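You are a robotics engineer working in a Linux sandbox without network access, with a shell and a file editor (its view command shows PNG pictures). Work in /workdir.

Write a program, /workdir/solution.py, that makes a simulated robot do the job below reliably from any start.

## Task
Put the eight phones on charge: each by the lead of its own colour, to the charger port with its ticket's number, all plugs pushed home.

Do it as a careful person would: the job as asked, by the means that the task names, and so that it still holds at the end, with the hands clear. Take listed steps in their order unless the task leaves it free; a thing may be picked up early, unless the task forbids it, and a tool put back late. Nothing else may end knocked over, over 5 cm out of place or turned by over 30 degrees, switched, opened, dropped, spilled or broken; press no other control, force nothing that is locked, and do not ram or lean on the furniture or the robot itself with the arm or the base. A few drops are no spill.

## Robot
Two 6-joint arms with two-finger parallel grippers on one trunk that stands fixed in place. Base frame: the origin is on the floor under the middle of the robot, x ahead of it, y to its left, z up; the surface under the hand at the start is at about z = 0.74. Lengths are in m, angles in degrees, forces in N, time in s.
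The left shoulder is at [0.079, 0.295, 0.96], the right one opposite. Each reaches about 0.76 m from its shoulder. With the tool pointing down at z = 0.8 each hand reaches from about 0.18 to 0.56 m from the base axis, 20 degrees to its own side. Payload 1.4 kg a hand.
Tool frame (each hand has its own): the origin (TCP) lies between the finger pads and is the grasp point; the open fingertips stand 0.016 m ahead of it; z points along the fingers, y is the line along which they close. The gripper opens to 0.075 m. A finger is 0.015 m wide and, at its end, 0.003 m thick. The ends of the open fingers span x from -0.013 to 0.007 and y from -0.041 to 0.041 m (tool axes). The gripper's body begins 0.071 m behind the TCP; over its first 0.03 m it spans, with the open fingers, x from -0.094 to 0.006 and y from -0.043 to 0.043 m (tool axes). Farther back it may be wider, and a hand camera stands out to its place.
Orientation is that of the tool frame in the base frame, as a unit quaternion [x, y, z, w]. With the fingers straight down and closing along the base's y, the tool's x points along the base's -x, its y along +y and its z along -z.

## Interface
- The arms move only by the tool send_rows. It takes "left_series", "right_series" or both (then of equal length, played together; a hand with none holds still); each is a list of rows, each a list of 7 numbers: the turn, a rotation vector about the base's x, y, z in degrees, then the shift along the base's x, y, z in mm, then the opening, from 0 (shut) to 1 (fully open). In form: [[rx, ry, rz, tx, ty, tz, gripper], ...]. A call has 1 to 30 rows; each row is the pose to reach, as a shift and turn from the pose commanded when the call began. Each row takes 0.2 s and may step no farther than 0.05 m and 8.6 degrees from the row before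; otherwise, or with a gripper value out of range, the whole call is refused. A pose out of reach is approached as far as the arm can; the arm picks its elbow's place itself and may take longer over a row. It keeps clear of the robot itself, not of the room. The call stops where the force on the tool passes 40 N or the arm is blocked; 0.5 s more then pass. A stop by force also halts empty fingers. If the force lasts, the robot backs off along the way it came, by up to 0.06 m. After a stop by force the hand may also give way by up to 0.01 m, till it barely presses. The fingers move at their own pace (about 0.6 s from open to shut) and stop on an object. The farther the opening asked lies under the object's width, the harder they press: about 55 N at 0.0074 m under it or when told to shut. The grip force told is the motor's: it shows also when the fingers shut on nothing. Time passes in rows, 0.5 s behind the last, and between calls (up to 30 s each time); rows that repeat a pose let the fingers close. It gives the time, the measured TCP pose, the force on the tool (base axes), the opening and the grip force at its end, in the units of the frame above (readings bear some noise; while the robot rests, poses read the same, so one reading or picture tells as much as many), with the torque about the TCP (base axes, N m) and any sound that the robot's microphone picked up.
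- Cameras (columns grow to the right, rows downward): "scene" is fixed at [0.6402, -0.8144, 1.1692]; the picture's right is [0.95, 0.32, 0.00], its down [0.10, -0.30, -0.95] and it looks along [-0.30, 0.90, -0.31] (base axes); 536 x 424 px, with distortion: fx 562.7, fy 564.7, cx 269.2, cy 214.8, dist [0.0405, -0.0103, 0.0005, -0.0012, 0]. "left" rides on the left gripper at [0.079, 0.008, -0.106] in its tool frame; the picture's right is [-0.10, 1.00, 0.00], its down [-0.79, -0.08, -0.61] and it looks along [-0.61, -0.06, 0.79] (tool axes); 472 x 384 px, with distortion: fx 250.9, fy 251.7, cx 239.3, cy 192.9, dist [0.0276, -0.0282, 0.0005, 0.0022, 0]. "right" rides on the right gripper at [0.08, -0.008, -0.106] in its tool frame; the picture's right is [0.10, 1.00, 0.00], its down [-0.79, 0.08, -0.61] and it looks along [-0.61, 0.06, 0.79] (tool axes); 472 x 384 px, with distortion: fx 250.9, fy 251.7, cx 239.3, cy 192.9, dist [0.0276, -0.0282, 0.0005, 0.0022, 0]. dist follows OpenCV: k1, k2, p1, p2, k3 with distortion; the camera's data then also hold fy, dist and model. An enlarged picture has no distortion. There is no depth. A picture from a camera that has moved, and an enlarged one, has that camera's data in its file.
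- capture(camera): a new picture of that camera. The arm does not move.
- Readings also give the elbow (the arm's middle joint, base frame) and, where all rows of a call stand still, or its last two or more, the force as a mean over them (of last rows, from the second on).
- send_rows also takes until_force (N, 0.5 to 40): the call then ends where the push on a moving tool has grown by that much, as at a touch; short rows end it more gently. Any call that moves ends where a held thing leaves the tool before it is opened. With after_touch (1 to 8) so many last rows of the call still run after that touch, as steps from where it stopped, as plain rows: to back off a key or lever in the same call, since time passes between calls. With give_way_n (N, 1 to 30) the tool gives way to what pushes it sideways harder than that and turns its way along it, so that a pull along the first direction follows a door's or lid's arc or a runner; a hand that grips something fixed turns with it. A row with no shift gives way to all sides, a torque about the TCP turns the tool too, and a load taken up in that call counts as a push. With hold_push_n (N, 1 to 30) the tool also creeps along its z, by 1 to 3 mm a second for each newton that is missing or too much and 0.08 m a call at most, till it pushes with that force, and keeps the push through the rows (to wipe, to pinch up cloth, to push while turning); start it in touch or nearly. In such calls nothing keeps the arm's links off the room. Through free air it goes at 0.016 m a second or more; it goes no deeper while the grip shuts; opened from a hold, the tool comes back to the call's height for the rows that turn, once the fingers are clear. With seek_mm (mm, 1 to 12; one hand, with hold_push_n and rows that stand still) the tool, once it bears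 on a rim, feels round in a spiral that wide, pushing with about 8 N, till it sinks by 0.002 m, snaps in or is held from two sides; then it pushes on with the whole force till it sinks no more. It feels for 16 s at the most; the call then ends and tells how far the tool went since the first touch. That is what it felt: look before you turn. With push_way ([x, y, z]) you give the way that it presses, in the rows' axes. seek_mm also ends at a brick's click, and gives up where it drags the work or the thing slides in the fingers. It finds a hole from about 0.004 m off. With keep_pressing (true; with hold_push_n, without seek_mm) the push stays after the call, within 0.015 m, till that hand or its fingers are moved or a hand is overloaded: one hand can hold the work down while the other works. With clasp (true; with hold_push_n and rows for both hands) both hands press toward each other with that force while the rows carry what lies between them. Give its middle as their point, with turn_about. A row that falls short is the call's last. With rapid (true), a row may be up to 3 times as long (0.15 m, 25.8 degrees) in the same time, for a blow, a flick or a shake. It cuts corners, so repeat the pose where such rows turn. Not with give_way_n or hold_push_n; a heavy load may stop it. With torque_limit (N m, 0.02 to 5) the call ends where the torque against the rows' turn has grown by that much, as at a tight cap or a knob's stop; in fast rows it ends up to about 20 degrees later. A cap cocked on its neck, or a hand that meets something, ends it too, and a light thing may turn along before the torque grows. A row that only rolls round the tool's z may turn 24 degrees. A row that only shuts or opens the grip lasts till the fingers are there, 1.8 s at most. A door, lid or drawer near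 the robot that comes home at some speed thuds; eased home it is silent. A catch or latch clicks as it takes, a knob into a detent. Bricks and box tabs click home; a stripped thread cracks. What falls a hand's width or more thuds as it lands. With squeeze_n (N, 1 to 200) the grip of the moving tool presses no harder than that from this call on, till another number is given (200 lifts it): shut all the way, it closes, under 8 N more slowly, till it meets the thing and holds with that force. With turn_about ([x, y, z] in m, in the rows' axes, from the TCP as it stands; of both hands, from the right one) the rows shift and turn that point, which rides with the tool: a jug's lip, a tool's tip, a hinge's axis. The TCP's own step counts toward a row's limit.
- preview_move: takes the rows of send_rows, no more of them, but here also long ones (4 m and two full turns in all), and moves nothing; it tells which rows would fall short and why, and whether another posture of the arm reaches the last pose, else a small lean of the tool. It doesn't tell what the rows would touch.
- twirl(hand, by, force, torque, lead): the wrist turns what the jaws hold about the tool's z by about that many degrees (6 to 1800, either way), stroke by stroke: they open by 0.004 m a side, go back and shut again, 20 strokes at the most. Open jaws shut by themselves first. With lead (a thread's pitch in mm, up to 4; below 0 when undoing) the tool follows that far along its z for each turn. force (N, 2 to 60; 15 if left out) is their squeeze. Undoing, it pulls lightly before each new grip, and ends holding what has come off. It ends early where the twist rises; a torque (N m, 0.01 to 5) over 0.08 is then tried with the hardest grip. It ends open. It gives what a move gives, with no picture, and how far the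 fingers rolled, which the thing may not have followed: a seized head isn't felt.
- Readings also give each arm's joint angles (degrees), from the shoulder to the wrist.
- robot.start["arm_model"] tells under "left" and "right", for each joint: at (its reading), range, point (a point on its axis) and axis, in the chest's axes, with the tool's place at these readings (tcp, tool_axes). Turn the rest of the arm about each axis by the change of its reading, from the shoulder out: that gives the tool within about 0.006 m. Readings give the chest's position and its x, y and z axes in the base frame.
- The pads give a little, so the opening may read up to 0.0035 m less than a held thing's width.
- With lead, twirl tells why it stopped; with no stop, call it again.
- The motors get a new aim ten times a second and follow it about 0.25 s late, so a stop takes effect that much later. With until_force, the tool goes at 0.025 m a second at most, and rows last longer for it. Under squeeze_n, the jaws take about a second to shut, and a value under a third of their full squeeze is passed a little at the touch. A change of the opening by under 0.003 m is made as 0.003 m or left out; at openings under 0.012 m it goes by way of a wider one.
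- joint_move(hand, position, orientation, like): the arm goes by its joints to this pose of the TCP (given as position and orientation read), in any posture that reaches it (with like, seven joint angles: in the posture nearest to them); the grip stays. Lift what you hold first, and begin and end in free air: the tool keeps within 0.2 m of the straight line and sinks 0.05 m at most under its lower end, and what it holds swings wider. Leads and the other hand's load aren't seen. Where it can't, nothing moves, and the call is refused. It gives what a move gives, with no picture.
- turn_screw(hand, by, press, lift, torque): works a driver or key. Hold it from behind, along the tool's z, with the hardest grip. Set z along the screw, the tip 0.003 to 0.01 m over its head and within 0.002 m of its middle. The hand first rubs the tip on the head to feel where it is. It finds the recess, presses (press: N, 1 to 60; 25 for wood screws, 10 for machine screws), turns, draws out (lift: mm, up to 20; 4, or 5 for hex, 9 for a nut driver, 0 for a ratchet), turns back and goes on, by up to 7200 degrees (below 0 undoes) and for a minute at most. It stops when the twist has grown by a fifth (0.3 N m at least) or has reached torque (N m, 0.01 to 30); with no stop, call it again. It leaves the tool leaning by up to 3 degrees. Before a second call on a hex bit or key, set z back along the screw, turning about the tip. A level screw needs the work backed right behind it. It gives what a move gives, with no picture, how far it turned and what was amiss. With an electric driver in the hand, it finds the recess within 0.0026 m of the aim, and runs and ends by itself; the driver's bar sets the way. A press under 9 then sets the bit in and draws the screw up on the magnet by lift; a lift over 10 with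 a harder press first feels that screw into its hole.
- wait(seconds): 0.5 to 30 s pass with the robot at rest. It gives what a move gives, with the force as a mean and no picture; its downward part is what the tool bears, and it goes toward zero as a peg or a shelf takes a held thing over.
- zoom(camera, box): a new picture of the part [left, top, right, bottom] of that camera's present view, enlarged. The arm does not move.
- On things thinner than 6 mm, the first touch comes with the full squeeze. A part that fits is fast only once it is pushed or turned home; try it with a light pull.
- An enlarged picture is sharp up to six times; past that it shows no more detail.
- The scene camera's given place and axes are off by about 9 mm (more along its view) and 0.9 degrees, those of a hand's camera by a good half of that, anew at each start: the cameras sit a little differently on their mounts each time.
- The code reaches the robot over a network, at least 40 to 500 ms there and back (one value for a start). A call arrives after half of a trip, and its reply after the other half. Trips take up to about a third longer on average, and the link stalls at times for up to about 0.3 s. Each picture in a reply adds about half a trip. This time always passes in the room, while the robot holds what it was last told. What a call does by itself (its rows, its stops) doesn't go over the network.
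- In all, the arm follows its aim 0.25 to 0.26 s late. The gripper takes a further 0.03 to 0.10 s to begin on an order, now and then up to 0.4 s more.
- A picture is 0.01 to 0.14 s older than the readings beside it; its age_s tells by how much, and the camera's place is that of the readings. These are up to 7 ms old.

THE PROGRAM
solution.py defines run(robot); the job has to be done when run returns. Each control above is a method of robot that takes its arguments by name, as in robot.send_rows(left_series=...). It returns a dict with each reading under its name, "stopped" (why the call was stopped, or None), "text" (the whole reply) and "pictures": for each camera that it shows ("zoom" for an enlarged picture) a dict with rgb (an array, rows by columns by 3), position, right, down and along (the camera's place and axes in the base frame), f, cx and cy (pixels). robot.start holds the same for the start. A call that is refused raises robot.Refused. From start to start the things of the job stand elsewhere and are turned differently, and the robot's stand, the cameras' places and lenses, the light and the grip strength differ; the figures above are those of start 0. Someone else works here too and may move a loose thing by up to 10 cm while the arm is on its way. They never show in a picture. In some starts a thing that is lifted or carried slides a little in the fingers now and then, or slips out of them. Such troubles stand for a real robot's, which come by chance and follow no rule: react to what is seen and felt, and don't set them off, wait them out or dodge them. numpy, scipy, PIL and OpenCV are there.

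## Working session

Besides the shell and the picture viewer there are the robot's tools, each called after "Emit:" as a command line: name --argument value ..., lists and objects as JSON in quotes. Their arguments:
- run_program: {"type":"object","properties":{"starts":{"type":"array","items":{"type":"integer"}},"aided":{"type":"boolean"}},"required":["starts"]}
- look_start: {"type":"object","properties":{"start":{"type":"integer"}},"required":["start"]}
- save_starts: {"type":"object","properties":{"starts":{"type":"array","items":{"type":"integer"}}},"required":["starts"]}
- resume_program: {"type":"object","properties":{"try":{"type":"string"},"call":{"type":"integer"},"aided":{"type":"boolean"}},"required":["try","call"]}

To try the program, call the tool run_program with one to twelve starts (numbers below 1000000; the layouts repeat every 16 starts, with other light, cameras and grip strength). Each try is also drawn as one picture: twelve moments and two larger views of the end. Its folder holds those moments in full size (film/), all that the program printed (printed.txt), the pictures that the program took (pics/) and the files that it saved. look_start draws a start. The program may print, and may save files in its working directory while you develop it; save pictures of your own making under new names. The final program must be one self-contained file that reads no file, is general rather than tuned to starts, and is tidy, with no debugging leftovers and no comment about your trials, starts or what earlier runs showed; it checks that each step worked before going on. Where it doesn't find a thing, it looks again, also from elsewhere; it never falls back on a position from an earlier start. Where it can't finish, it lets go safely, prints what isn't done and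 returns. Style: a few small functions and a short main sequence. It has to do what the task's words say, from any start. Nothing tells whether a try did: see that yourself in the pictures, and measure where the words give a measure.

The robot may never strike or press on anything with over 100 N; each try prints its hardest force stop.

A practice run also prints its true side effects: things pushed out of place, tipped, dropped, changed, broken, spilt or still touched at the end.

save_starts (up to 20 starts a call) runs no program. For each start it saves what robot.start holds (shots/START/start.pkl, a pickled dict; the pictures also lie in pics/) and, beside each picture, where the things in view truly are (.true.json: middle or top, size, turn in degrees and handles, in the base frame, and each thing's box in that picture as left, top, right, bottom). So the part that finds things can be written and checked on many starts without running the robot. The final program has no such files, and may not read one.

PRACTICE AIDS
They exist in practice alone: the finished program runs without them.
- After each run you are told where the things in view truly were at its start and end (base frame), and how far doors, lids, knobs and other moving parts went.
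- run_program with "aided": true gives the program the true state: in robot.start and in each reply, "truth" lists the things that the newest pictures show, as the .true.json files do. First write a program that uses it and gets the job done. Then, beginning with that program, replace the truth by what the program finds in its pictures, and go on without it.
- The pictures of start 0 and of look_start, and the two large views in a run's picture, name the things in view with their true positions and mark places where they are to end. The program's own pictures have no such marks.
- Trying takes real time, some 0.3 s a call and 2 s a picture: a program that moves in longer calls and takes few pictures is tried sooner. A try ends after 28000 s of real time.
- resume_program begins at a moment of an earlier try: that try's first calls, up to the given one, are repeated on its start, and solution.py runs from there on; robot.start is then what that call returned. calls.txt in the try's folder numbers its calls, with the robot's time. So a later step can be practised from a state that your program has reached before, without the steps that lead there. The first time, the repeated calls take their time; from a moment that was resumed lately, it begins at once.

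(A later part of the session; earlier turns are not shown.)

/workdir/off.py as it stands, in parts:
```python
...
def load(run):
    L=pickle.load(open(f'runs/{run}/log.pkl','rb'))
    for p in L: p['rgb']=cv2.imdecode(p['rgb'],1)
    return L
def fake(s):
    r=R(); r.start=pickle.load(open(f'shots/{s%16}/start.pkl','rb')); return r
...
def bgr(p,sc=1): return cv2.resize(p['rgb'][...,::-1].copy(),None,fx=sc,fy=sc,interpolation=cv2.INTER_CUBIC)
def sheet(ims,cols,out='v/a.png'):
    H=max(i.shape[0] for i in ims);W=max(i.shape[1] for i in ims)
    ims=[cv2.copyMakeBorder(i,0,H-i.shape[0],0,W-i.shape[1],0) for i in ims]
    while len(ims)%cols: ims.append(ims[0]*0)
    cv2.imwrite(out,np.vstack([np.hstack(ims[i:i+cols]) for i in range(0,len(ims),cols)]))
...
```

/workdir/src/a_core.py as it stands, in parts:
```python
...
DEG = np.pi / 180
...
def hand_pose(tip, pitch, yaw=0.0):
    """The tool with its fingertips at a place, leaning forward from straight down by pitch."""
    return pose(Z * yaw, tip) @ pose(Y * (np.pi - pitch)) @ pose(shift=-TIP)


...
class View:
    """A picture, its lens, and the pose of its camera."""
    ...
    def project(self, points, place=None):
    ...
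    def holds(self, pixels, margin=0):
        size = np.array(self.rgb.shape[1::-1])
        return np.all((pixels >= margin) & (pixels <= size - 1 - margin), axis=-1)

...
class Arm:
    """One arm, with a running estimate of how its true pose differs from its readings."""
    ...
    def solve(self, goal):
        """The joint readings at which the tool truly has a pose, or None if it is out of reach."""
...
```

```bash
cd /workdir; cat runs/012_start5/notes.txt | cut -c1-220; cat runs/012_start5/calls.txt | tail -3; ls runs/012_start5 runs/012_start5/film; nproc; free -g
```

```text
fingers True [-0.2, 0.1, 1.0] [4.7, 2.1, 0.9]
fingers True [0.1, -0.4, 0.4] [-5.0, 0.3, -1.0]
found [(0.88, False, [-48.0, 216.3], 0), (0.77, True, [-56.0, 175.3], 0)]
hover 0.91 0.87 [-0.3, -0.3, -2.2] [2.0, -0.9, -0.7]
 down [-0.1, -0.3, 0.3] [0.9, 0.2, 0.4] F[-1.1, -1.4, 3.2] w0.031 g0.0 None
 shut [-0.0, -0.3, -0.1] [0.9, -0.0, 0.4] F[-0.2, 0.1, 2.6] w0.0158 g57.8 None
 seen [-0.1, -0.2, -0.2] [0.4, -2.1, 0.2]
  held 0.86 [3.4, 0.6, -0.9] [-1.3, -0.1, 1.1] at [3.1, 0.4, -3.1] [-47.4, 213.1, 5.2]
  held 0.85 [-1.1, 0.4, 0.0] [-0.3, -0.1, 0.0] at [-1.0, 0.4, -0.1] [-39.7, 204.5, 20.0]
 near 7 [-0.2, -0.1, -0.2] [-19.9, -1.4, 0.1] [-0.2, 0.0, 0.0] [-20.4, 0.2, -0.4] F[-1.4, 0.0, 0.0] w0.0158 g58.0 None
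 near 6 [-0.2, -0.0, -0.0] [-13.1, -0.1, 1.0] [-0.2, 0.0, -0.0] [-13.1, -0.1, 1.0] F[-1.4, 0.6, 0.3] w0.0158 g58.0 None
  held 0.84 [0.2, -0.3, 0.2] [0.1, 0.0, 0.0] at [-0.0, -0.3, 0.2] [-13.0, 205.0, 21.0]
== checkpoint 54 near
 lean -10.0 0 [0.1, 0.1, -0.0] [-8.8, -0.6, -0.3] SEEN [0.1, 0.2, 0.0] [-8.9, -0.2, -0.3] [-2.0, 0.4, 0.8] dq [-0.3, 0.4, -0.3, -0.2] tau [0.1, -0.5, -0.3, -0.0]
 lean -8.5 1 [0.2, -0.0, -0.1] [-8.0, 0.1, -0.4] SEEN [0.2, 0.1, -0.1] [-8.2, -0.2, -0.3] [-1.2, 0.2, 1.7] dq [-0.2, 0.1, -0.8, -0.2] tau [0.5, 0.0, -0.1, -0.0]
 lean -7.2 2 [0.2, 0.3, -0.2] [-6.6, -0.8, -0.2] SEEN [0.2, 0.4, -0.1] [-7.2, -0.2, -0.3] [-6.0, 0.2, 3.4] dq [-0.3, 0.4, -2.2, -0.1] tau [0.5, -1.4, -1.0, 0.0]
 lean -6.2 4 [0.1, 0.1, -0.0] [-6.1, -1.0, 0.5] SEEN [0.1, 0.3, 0.1] [-7.0, -0.3, -0.2] [-4.4, 0.4, -1.1] dq [-0.2, -0.1, -3.4, -0.1] tau [-1.3, -2.1, -1.2, -0.0]
 lean -6.0 6 [0.2, -0.1, -0.1] [-4.8, -0.7, 0.6] SEEN [0.2, 0.2, 0.0] [-6.6, -0.3, -0.3] [-4.3, 0.4, 3.2] dq [-0.3, -0.2, -4.8, -0.2] tau [0.6, -0.8, -0.7, -0.0]
 lean -5.6 8 [0.2, -0.1, -0.0] [-3.8, -0.9, 0.9] SEEN [0.2, 0.3, 0.2] [-6.3, -0.3, -0.3] [-8.5, -0.0, -0.1] dq [-0.5, -0.2, -6.5, -0.2] tau [-1.6, -3.4, -2.0, 0.0]
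 lean -5.3 11 [0.2, -0.4, 0.1] [-2.6, -0.7, 1.5] SEEN [0.2, 0.2, 0.2] [-5.6, -0.3, -0.3] [-9.2, 0.0, -3.6] dq [-0.5, -0.5, -8.6, -0.3] tau [-3.2, -4.7, -2.5, -0.0]
 lean -4.6 14 [0.2, -0.6, -0.0] [-1.0, -0.1, 1.3] SEEN [0.2, 0.0, 0.1] [-4.3, -0.3, -0.3] [-11.2, -0.3, 0.7] dq [-0.6, -0.6, -10.8, -0.2] tau [-1.7, -4.3, -2.5, 0.1]
 lean -3.3 17 [0.3, -0.7, 0.2] [0.4, -0.5, 1.9] SEEN [0.2, 0.1, 0.3] [-3.9, -0.4, -0.3] [-16.2, 0.2, -1.3] dq [-0.6, -0.9, -13.2, -0.3] tau [-3.5, -6.9, -3.9, 0.0]
 lean -2.9 20 [0.2, -0.8, 0.3] [1.8, 0.2, 3.0] SEEN [0.2, 0.2, 0.3] [-3.5, -0.3, -0.3] [-18.2, 0.4, -0.9] dq [-0.6, -0.9, -15.8, -0.3] tau [-3.7, -7.5, -4.3, -0.0]
   [75] ['heard: snap']
 lean -2.5 23 [0.4, -1.7, 0.2] [6.0, -0.3, 3.3] SEEN [0.2, -0.4, 0.2] [0.4, -0.2, -0.2] [-15.2, 0.1, -5.6] dq [-0.9, -1.1, -17.1, -0.4] tau [-5.3, -7.8, -4.2, 0.1]
  held 0.7 [-0.5, -0.1, 0.1] [-0.8, 0.1, 0.4] at [-0.1, -1.8, 0.3] [5.2, 204.8, 23.7]
 lean 0.4 0 [0.3, -0.2, -0.0] [1.2, 0.6, 0.5] SEEN [0.2, 0.1, -0.1] [0.4, -0.1, -0.2] [0.2, -0.3, -1.0] dq [0.1, -0.1, 0.2, -0.3] tau [-0.4, -0.2, -0.1, 0.1]
 open [0.3, -0.2, -0.0] [1.2, 0.6, 0.5] F[-0.4, -0.1, -0.3] w0.0288 g0.1 None
 after 0.81 [-0.9, -0.4, -0.3] [0.6, -0.1, -0.3]
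found [(0.85, False, [-69.7, 124.1], -30), (0.76, False, [8.8, 210.9], 10)]
hover 0.9 0.94 [7.9, 12.5, -5.2] [5.3, -5.7, -4.6]
 down [-0.4, 0.0, -0.0] [-0.0, -1.0, 0.4] F[-0.7, 0.3, -0.3] w0.027 g0.0 None
 shut [-0.3, 0.0, -0.0] [0.0, -0.9, -0.2] F[-0.9, -0.6, 0.9] w0.0119 g58.5 None
 seen [-0.2, -0.1, -0.0] [-0.1, -1.3, 0.2]
  held 0.64 [-7.9, -11.8, -0.2] [-5.1, 3.5, 4.5] at [0.4, 0.5, -35.4] [-70.2, 121.0, 4.1]
  held 0.52 [-1.3, -0.5, -1.4] [-0.9, -0.3, 0.6] at [-1.5, -0.6, -1.6] [7.2, 257.4, 59.8]
 near 5 [-0.1, -0.2, -0.0] [-18.1, 1.0, -0.6] [-0.1, -0.3, -0.0] [-17.9, 0.9, 0.1] F[-2.1, -0.2, 0.3] w0.0115 g58.5 None
 near 4 [0.2, 0.2, 0.0] [-9.6, 1.0, -0.3] [0.1, 0.2, 0.1] [-9.7, 0.6, -0.3] F[-3.7, -0.5, -0.3] w0.0115 g58.5 None
  held 0.46 [-0.2, 2.3, -0.1] [-0.3, -0.0, -0.6] at [-0.1, 2.5, -0.0] [34.0, 259.6, 56.5]
== checkpoint 102 near
 lean -7.0 0 [0.1, 0.0, 0.0] [-8.1, 0.4, -0.6] SEEN [0.3, -0.3, 0.2] [-8.4, 0.5, -1.0] [-1.3, 0.1, -0.4] dq [0.2, -0.4, 0.3, -0.1] tau [-0.4, -0.6, -0.3, -0.0]
 lean -5.5 1 [0.1, 0.3, 0.0] [-6.2, 0.5, 0.7] SEEN [0.3, 0.0, 0.2] [-7.2, 0.6, 0.5] [-3.3, -0.0, 0.3] dq [-0.0, 0.2, -1.4, -0.1] tau [-0.3, -1.0, -0.7, -0.0]
 lean -6.2 2 [0.1, 0.0, -0.0] [-5.9, 0.6, 0.3] SEEN [0.3, -0.3, 0.2] [-6.7, 0.7, 0.4] [-1.7, -0.1, 1.6] dq [-0.1, 0.0, -1.7, -0.2] tau [0.5, -0.1, -0.3, -0.0]
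 lean -5.7 4 [-0.0, 0.1, 0.1] [-5.2, -0.5, 1.0] SEEN [0.2, -0.1, 0.5] [-6.5, 0.6, 0.6] [-6.0, -0.5, -0.6] dq [-0.2, 0.2, -3.7, -0.4] tau [-1.2, -2.3, -1.5, -0.1]
 lean -5.5 6 [-0.1, -0.1, -0.0] [-4.5, -0.7, 0.9] SEEN [0.2, -0.3, 0.4] [-6.1, 0.6, 0.5] [-8.6, -0.3, -0.5] dq [-0.2, -0.1, -5.0, -0.4] tau [-1.4, -3.1, -2.0, -0.2]
 lean -5.1 8 [0.0, -0.3, 0.0] [-3.4, -1.2, 1.6] SEEN [0.3, -0.3, 0.5] [-6.0, 0.5, 0.5] [-8.2, -0.2, 0.1] dq [-0.2, -0.2, -6.5, -0.7] tau [-1.0, -2.8, -1.9, -0.1]
 lean -5.0 11 [0.0, -0.5, 0.0] [-2.7, -1.2, 1.5] SEEN [0.3, -0.5, 0.5] [-5.9, 0.4, 0.5] [-7.5, 0.6, 0.5] dq [-0.2, -0.5, -8.6, -0.9] tau [-0.9, -2.5, -1.8, -0.2]
 lean -4.9 14 [-0.0, -0.7, -0.0] [-1.1, -1.4, 2.3] SEEN [0.2, -0.5, 0.4] [-4.7, -0.0, 0.5] [-10.2, -0.4, -0.8] dq [-0.4, -0.4, -11.1, -1.1] tau [-1.9, -3.9, -2.6, -0.1]
 lean -3.7 17 [-0.1, -1.1, -0.2] [1.0, -1.8, 2.7] SEEN [0.2, -0.7, 0.4] [-3.9, -0.3, 0.6] [-13.7, -0.3, -0.6] dq [-0.3, -0.9, -13.0, -1.1] tau [-2.2, -4.9, -3.3, -0.2]
   [121] ['heard: snap']
 lean -2.9 20 [-0.3, -1.8, -0.2] [4.1, -2.2, 3.2] SEEN [-0.0, -1.3, 0.3] [-0.9, -0.3, 0.5] [-11.4, 0.3, -1.9] dq [-0.3, -1.3, -14.5, -1.2] tau [-2.6, -4.6, -2.9, -0.2]
 lean 0.0 23 [-0.1, -1.2, -0.4] [4.8, -1.7, 3.3] SEEN [0.2, -0.7, 0.2] [-1.0, -0.3, 0.7] [-21.3, -0.2, -5.5] dq [-0.3, -1.3, -17.8, -1.5] tau [-5.6, -9.1, -5.5, -0.3]
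  held 0.48 [-0.2, -6.9, 0.7] [-0.1, 0.2, 2.5] at [-0.3, -8.0, 0.3] [48.8, 257.5, 63.4]
 lean -1.0 0 [0.1, -0.4, -0.0] [-0.1, -1.6, 0.4] SEEN [0.2, -0.6, 0.1] [-0.8, -0.3, 0.4] [-0.1, 0.5, -1.8] dq [0.2, -0.4, 0.7, -0.2] tau [-0.8, -0.6, -0.1, -0.0]
 open [0.2, -0.1, -0.0] [-0.2, -0.6, 2.2] F[-2.0, 0.6, 0.0] w0.0248 g0.1 None
 after 0.47 [0.0, -0.8, 0.8] [-0.3, -0.1, 0.1]
130 149.1 s capture
131 149.7 s zoom
132 150.1 s capture
runs/012_start5:
calls.txt
film
film.png
log.pkl
notes.txt
pics
printed.txt
saved.pkl
solution.py

runs/012_start5/film:
00_0s.png
01_11s.png
02_32s.png
03_43s.png
04_58s.png
05_69s.png
06_87s.png
07_99s.png
08_109s.png
09_121s.png
10_143s.png
11_150s.png
2
               total        used        free      shared  buff/cache   available
Mem:               3           0           3           0           0           3
Swap:              0           0           0
```

```bash
cd /workdir; python3 - <<'E'
exec(open('off.py').read())
ims=[]
for r in ('007_start13','007_start9','007_start14','007_start5'):
    L=load(r); print(r,[ (p['tag'],p['side'][0] if p['side'] else '') for p in L if p['tag']=='table'])
    for p in [p for p in L if p['tag']=='table' and not p.get('box')][:4]:
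        ims.append(bgr(p)[::-1,::-1].copy())
sheet(ims,4)
E
```

```text
007_start13 [('table', 'r'), ('table', 'r')]
007_start9 [('table', 'r'), ('table', 'r')]
007_start14 [('table', 'r'), ('table', 'r')]
007_start5 [('table', 'r'), ('table', 'r')]
```

```bash
cd /workdir; python3 - <<'E'
exec(open('off.py').read())
ims=[]
for r in ('008_start13','008_start5'):
    L=load(r); print(r,[ (p['tag'],p['side'][0] if p['side'] else '') for p in L if p['tag']=='table'])
    for p in [p for p in L if p['tag']=='table' and not p.get('box')][:4]:
        ims.append(bgr(p)[::-1,::-1].copy())
sheet(ims,4)
E
```

```text
008_start13 [('table', 'r'), ('table', 'r'), ('table', 'l'), ('table', 'l')]
008_start5 [('table', 'r'), ('table', 'r')]
```

View /workdir/v/a.png

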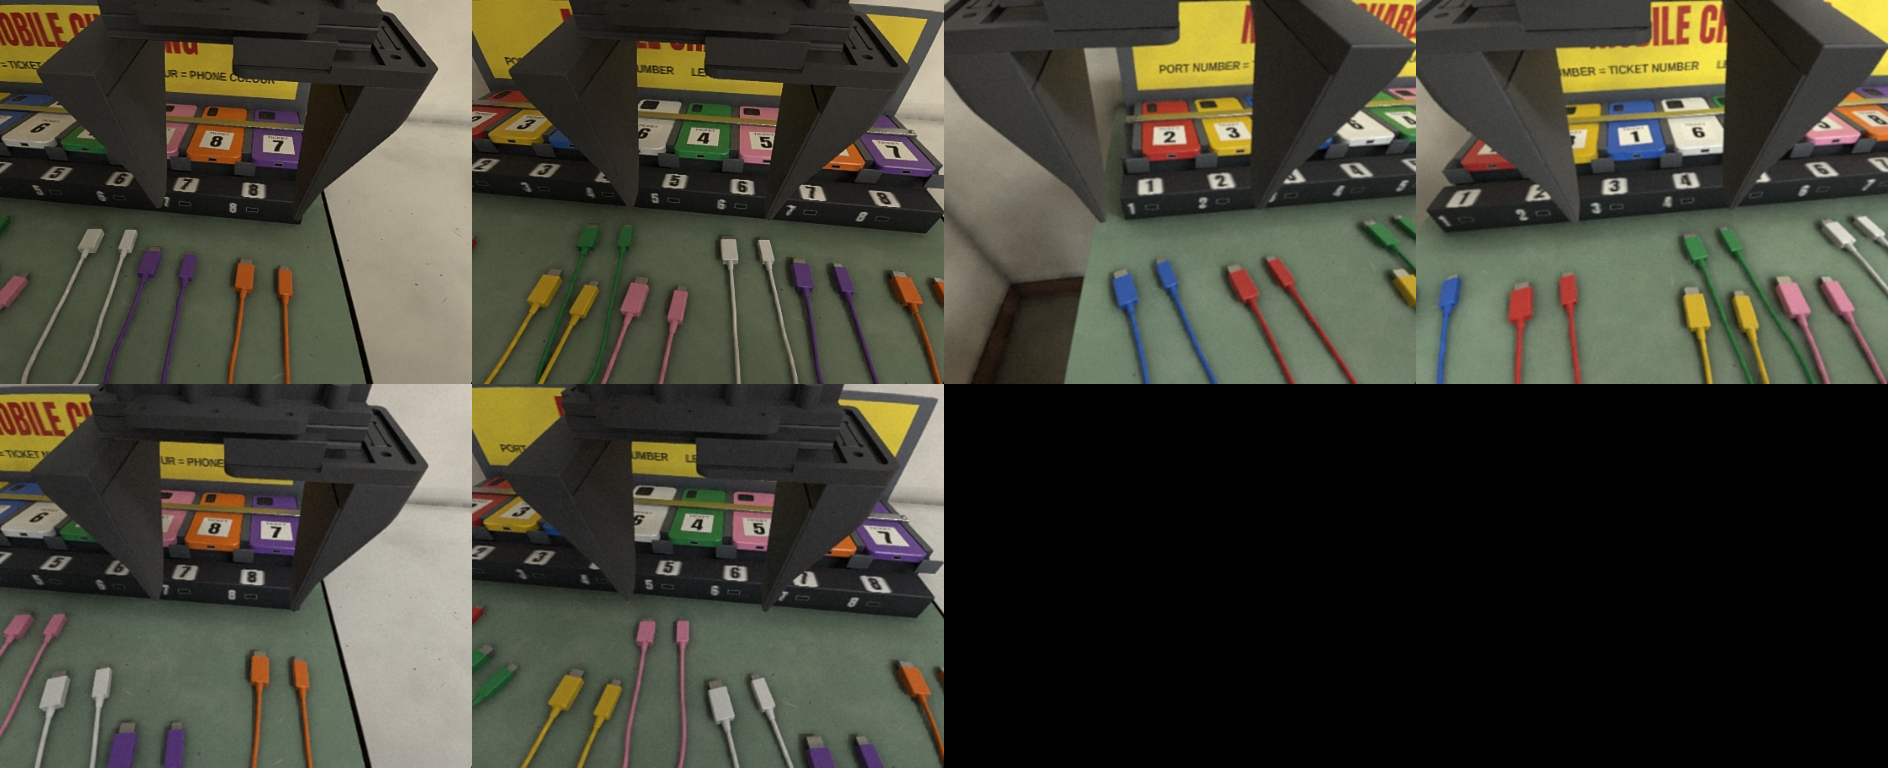

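View /workdir/runs/012_start5/film.png

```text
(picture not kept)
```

```bash
cd /workdir; ls shots shots/0 shots/0/pics; python3 - <<'E'
import json,glob
d=json.load(open('shots/0/pics/000_scene.true.json')) if glob.glob('shots/0/pics/000_scene.true.json') else None
if d is None: print(glob.glob('shots/0/**/*.json',recursive=True))
else:
    print(type(d)); 
    for t in (d if isinstance(d,list) else d.get('things',d))[:60]: print(str(t)[:230])
E
```

```text
shots:
0
1
10
11
12
13
14
15
2
3
4
5
6
7
8
9

shots/0:
pics
start.pkl

shots/0/pics:
000_left.json
000_left.png
000_left.true.json
000_right.json
000_right.png
000_right.true.json
000_scene.json
000_scene.png
000_scene.true.json
<class 'dict'>
{'name': 'red charging lead', 'centre': [0.295, 0.291, 0.743], 'corners': [[0.242, 0.293, 0.742], [0.248, 0.265, 0.742], [0.362, 0.286, 0.746], [0.353, 0.324, 0.745]], 'top_z': 0.746, 'box': [257, 237, 314, 246]}
{'name': 'red wide plug', 'centre': [0.373, 0.329, 0.745], 'size': [0.017, 0.01, 0.043], 'yaw': -77.0, 'tilt': 90, 'foot_top_z': [0.74, 0.749], 'box': [314, 235, 333, 242]}
{'name': 'red slim plug', 'centre': [0.381, 0.29, 0.745], 'size': [0.013, 0.008, 0.04], 'yaw': -77.0, 'tilt': 88, 'foot_top_z': [0.74, 0.75], 'box': [313, 242, 332, 247]}
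{'name': 'yellow charging lead', 'centre': [0.359, 0.176, 0.742], 'corners': [[0.309, 0.167, 0.742], [0.42, 0.147, 0.744], [0.426, 0.186, 0.745], [0.311, 0.198, 0.742]], 'top_z': 0.745, 'box': [271, 256, 332, 273]}
{'name': 'yellow wide plug', 'centre': [0.446, 0.183, 0.745], 'size': [0.017, 0.01, 0.043], 'yaw': -99.0, 'tilt': 90, 'foot_top_z': [0.74, 0.749], 'box': [331, 262, 354, 272]}
{'name': 'yellow slim plug', 'centre': [0.439, 0.144, 0.744], 'size': [0.013, 0.008, 0.04], 'yaw': -99.0, 'tilt': 90, 'foot_top_z': [0.74, 0.748], 'box': [324, 270, 345, 279]}
{'name': 'blue charging lead', 'centre': [0.275, 0.461, 0.742], 'corners': [[0.226, 0.475, 0.741], [0.32, 0.412, 0.744], [0.34, 0.447, 0.745], [0.241, 0.5, 0.742]], 'top_z': 0.745, 'box': [279, 212, 321, 225]}
{'name': 'blue wide plug', 'centre': [0.358, 0.437, 0.745], 'size': [0.017, 0.01, 0.043], 'yaw': -120.0, 'tilt': 90, 'foot_top_z': [0.74, 0.749], 'box': [320, 219, 336, 226]}
{'name': 'blue slim plug', 'centre': [0.337, 0.403, 0.744], 'size': [0.013, 0.008, 0.04], 'yaw': -120.0, 'tilt': 90, 'foot_top_z': [0.74, 0.748], 'box': [309, 223, 323, 230]}
{'name': 'white charging lead', 'centre': [0.343, 0.011, 0.742], 'corners': [[0.291, 0.002, 0.742], [0.405, -0.016, 0.744], [0.409, 0.024, 0.745], [0.292, 0.031, 0.742]], 'top_z': 0.745, 'box': [231, 289, 301, 311]}
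{'name': 'white wide plug', 'centre': [0.429, 0.022, 0.745], 'size': [0.017, 0.01, 0.043], 'yaw': -96.0, 'tilt': 90, 'foot_top_z': [0.74, 0.749], 'box': [301, 296, 327, 307]}
{'name': 'white slim plug', 'centre': [0.424, -0.018, 0.744], 'size': [0.013, 0.008, 0.04], 'yaw': -96.0, 'tilt': 90, 'foot_top_z': [0.74, 0.748], 'box': [292, 306, 317, 317]}
{'name': 'green charging lead', 'centre': [0.379, 0.292, 0.742], 'corners': [[0.328, 0.283, 0.742], [0.442, 0.266, 0.744], [0.445, 0.306, 0.745], [0.328, 0.312, 0.742]], 'top_z': 0.745, 'box': [296, 239, 353, 252]}
{'name': 'green wide plug', 'centre': [0.466, 0.304, 0.745], 'size': [0.017, 0.01, 0.043], 'yaw': -95.0, 'tilt': 90, 'foot_top_z': [0.74, 0.749], 'box': [353, 242, 374, 250]}
{'name': 'green slim plug', 'centre': [0.461, 0.265, 0.744], 'size': [0.013, 0.008, 0.04], 'yaw': -95.0, 'tilt': 90, 'foot_top_z': [0.74, 0.748], 'box': [348, 250, 368, 257]}
{'name': 'pink charging lead', 'centre': [0.376, 0.092, 0.742], 'corners': [[0.328, 0.081, 0.742], [0.438, 0.066, 0.744], [0.441, 0.106, 0.745], [0.329, 0.113, 0.742]], 'top_z': 0.745, 'box': [266, 274, 331, 293]}
```

```bash
cd /workdir; python3 - <<'E'
import json,glob,numpy as np,cv2
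def things(s):
    T={}
    for c in ('scene','left','right'):
        d=json.load(open(f'shots/{s}/pics/000_{c}.true.json'))
        for t in (d if isinstance(d,list) else d['things']): T[t['name']]=t
    return T
T=things(0); print([ (n) for n in T if 'plug' not in n and 'lead' not in n])
for n in T:
    if 'charger' in n or 'rack' in n or 'red phone' in n or 'mat' in n: print(str(T[n])[:400])
E
```

```text
[]
```

```bash
cd /workdir; cat runs/012_start5/printed.txt | cut -c1-600 | head -20; python3 - <<'E'
import json,glob,numpy as np,cv2
d=json.load(open(f'shots/0/pics/000_scene.true.json')); print(d.keys()); 
for k in d:
    if k!='things': print(k,str(d[k])[:300])
E
```

```text
dict_keys(['time_s', 'things'])
time_s 0.0
```

```bash
cd /workdir; cat > lay.py <<'E'
import json,glob,numpy as np,cv2
COL=dict(red=(0,0,220),yellow=(0,210,230),blue=(230,90,0),white=(255,255,255),green=(0,150,0),pink=(190,140,255),orange=(0,130,255),purple=(170,40,130))
def things(s):
    T={}
    for c in ('scene','left','right'):
        d=json.load(open(f'shots/{s}/pics/000_{c}.true.json'))
        for t in d['things']: T[t['name']]=t
    return T
if __name__=='__main__':
  ims=[]
  for s in range(16):
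    T=things(s); im=np.full((220,470,3),(100,120,100),np.uint8)
    def px(p): return (int((0.62-p[1])*500*0.98),int((0.58-p[0])*500))
    cv2.line(im,px((0.25,1)),px((0.25,-1)),(0,0,0),1); cv2.line(im,px((0.6,0)),px((0.1,0)),(60,60,60),1)
    for c,col in COL.items():
        L=T.get(c+' charging lead')
        for k,w in (('wide',7),('slim',4)):
            t=T.get(f'{c} {k} plug')
            if not t: continue
            y=np.radians(t['yaw']+90); d=np.array([np.cos(y),np.sin(y)]); p=np.array(t['centre'][:2])
            cv2.line(im,px(p-d*0.14),px(p),col,1,cv2.LINE_AA); cv2.line(im,px(p-d*0.01),px(p+d*0.013),col,w)
    cv2.putText(im,str(s),(3,15),0,.5,(0,255,255)); ims.append(cv2.copyMakeBorder(im,1,1,1,1,0))
  cv2.imwrite('v/a.png',np.vstack([np.hstack(ims[i:i+4]) for i in range(0,16,4)]))
E
python3 lay.py
```

```text
(no output)
```

View /workdir/v/a.png

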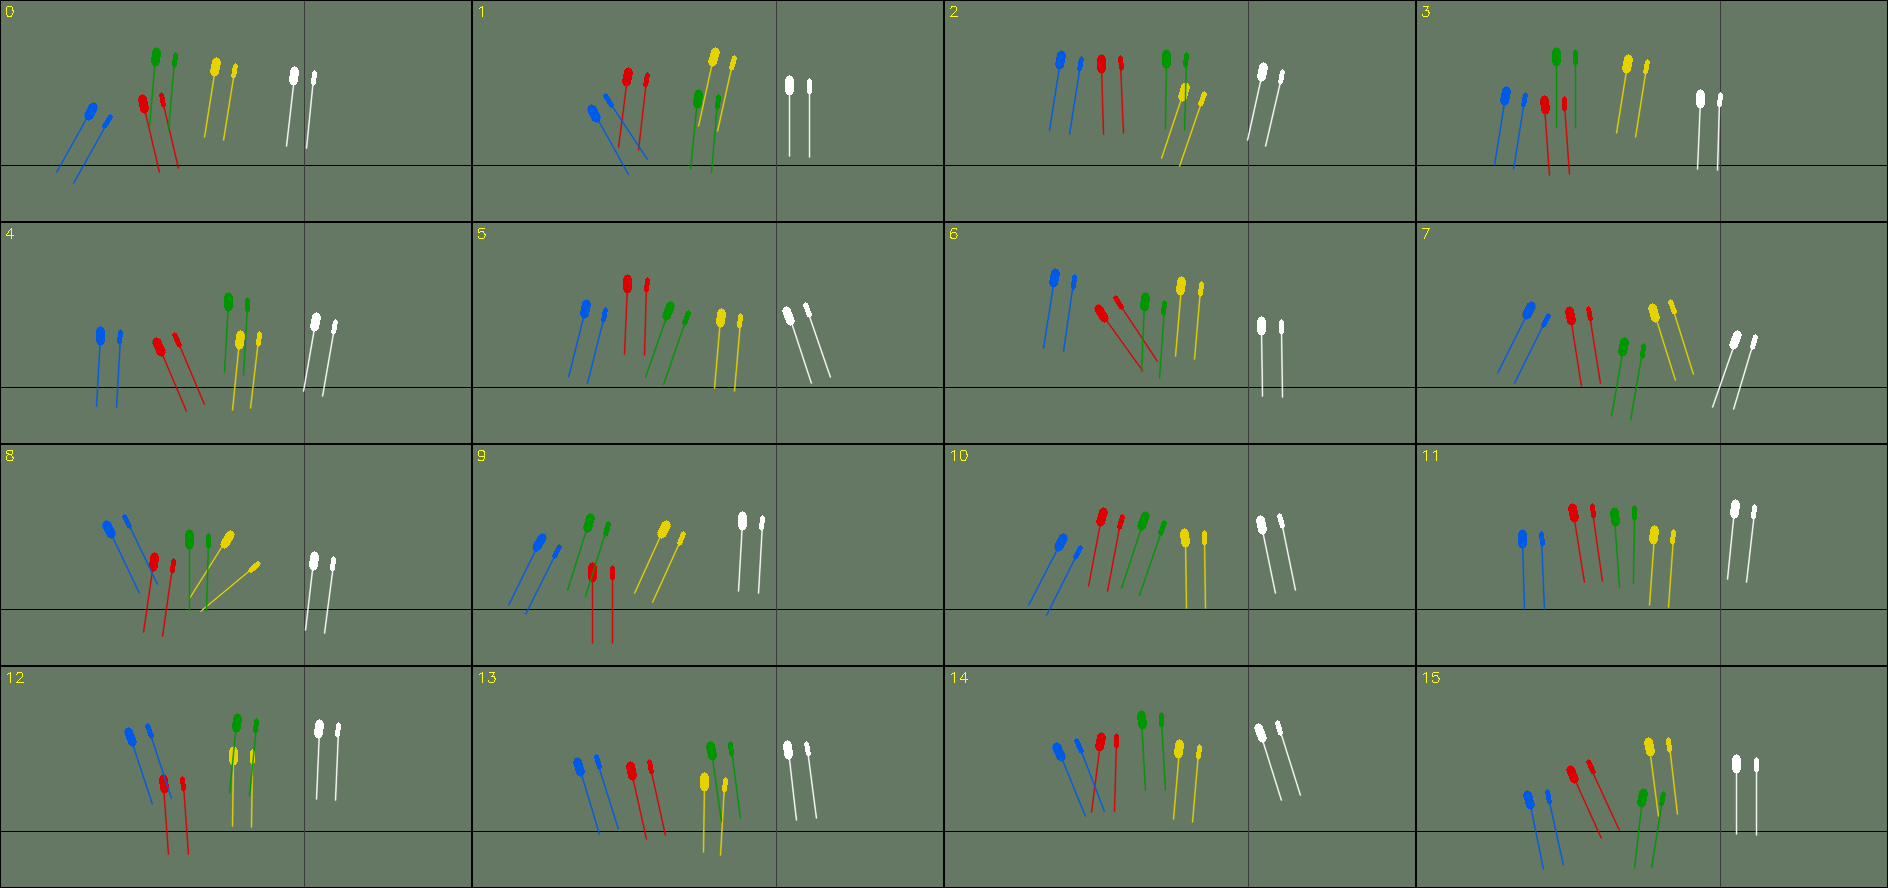

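```bash
cd /workdir; cp -r src src_012; python3 - <<'E'
exec(open('off.py').read())
a=Arm(fake(5),'left')
for rx in (0.45,0.53):
  a.state[a.RACK]=[0,rx,0,0.74]
  for (x,z,p) in ((-0.127,0.21,0),(-0.14,0.19,5),(-0.15,0.175,10),(-0.168,0.16,15),(-0.16,0.14,10)):
    T=hand_pose([x,0,z],p*DEG)@a.mount; v=View(a.lens,T)
    xs=np.arange(-0.35,0.1,0.005); px=v.project(np.c_[xs,0*xs,0*xs]); tip=v.project([x,0,z])
    vis=xs[v.holds(px)&(px[:,1]<tip[1])]
    print(rx,x,z,p,'sees',vis.min().round(3),vis.max().round(3),'y ok',[y for y in (-0.15,-0.1,-0.05,0,0.05,0.1,0.2,0.3,0.4,0.5,0.55) if a.solve(hand_pose([x,y,z],p*DEG)) is not None])
a.state[a.RACK]=[0,0,0,0.74]
print('yaw reach at pitch 30, z=0 and 0.08')
for y in (-0.05,0.05,0.15,0.3,0.45):
  print(y,[ (x,(lambda ok:(min(ok),max(ok)) if ok else None)([w for w in range(-180,181,10) if all(a.solve(hand_pose([x,y,z],30*DEG,w*DEG)) is not None for z in (0,0.08))])) for x in (0.3,0.4,0.5)])
print(a.limits/DEG)
E
```

```text
0.45 -0.127 0.21 0 sees -0.195 -0.005 y ok [0.05, 0.1, 0.2, 0.3, 0.4, 0.5, 0.55]
0.45 -0.14 0.19 5 sees -0.195 -0.005 y ok [-0.05, 0, 0.05, 0.1, 0.2, 0.3, 0.4, 0.5, 0.55]
0.45 -0.15 0.175 10 sees -0.19 0.0 y ok [-0.1, -0.05, 0, 0.05, 0.1, 0.2, 0.3, 0.4, 0.5, 0.55]
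0.45 -0.168 0.16 15 sees -0.195 -0.005 y ok [-0.1, -0.05, 0, 0.05, 0.1, 0.2, 0.3, 0.4, 0.5, 0.55]
0.45 -0.16 0.14 10 sees -0.205 -0.04 y ok [-0.1, -0.05, 0, 0.05, 0.1, 0.2, 0.3, 0.4, 0.5, 0.55]
0.53 -0.127 0.21 0 sees -0.195 -0.005 y ok [0.2, 0.3, 0.4]
0.53 -0.14 0.19 5 sees -0.195 -0.005 y ok [0.05, 0.1, 0.2, 0.3, 0.4, 0.5, 0.55]
0.53 -0.15 0.175 10 sees -0.19 0.0 y ok [-0.05, 0, 0.05, 0.1, 0.2, 0.3, 0.4, 0.5, 0.55]
0.53 -0.168 0.16 15 sees -0.195 -0.005 y ok [-0.1, -0.05, 0, 0.05, 0.1, 0.2, 0.3, 0.4, 0.5, 0.55]
0.53 -0.16 0.14 10 sees -0.205 -0.04 y ok [-0.05, 0, 0.05, 0.1, 0.2, 0.3, 0.4, 0.5, 0.55]
yaw reach at pitch 30, z=0 and 0.08
-0.05 [(0.3, (-160, 50)), (0.4, (-140, 50)), (0.5, (-90, 10))]
0.05 [(0.3, (-150, 50)), (0.4, (-140, 60)), (0.5, (-120, 60))]
0.15 [(0.3, (-130, 70)), (0.4, (-120, 80)), (0.5, (-120, 80))]
0.3 [(0.3, (-100, 100)), (0.4, (-100, 100)), (0.5, (-100, 100))]
0.45 [(0.3, (-70, 130)), (0.4, (-80, 120)), (0.5, (-80, 120))]
[[-148.  173.]
 [ -88.  118.]
 [   2.  175.]
 [ -88.   88.]
 [   2.  178.]
 [-118.  118.]]
```

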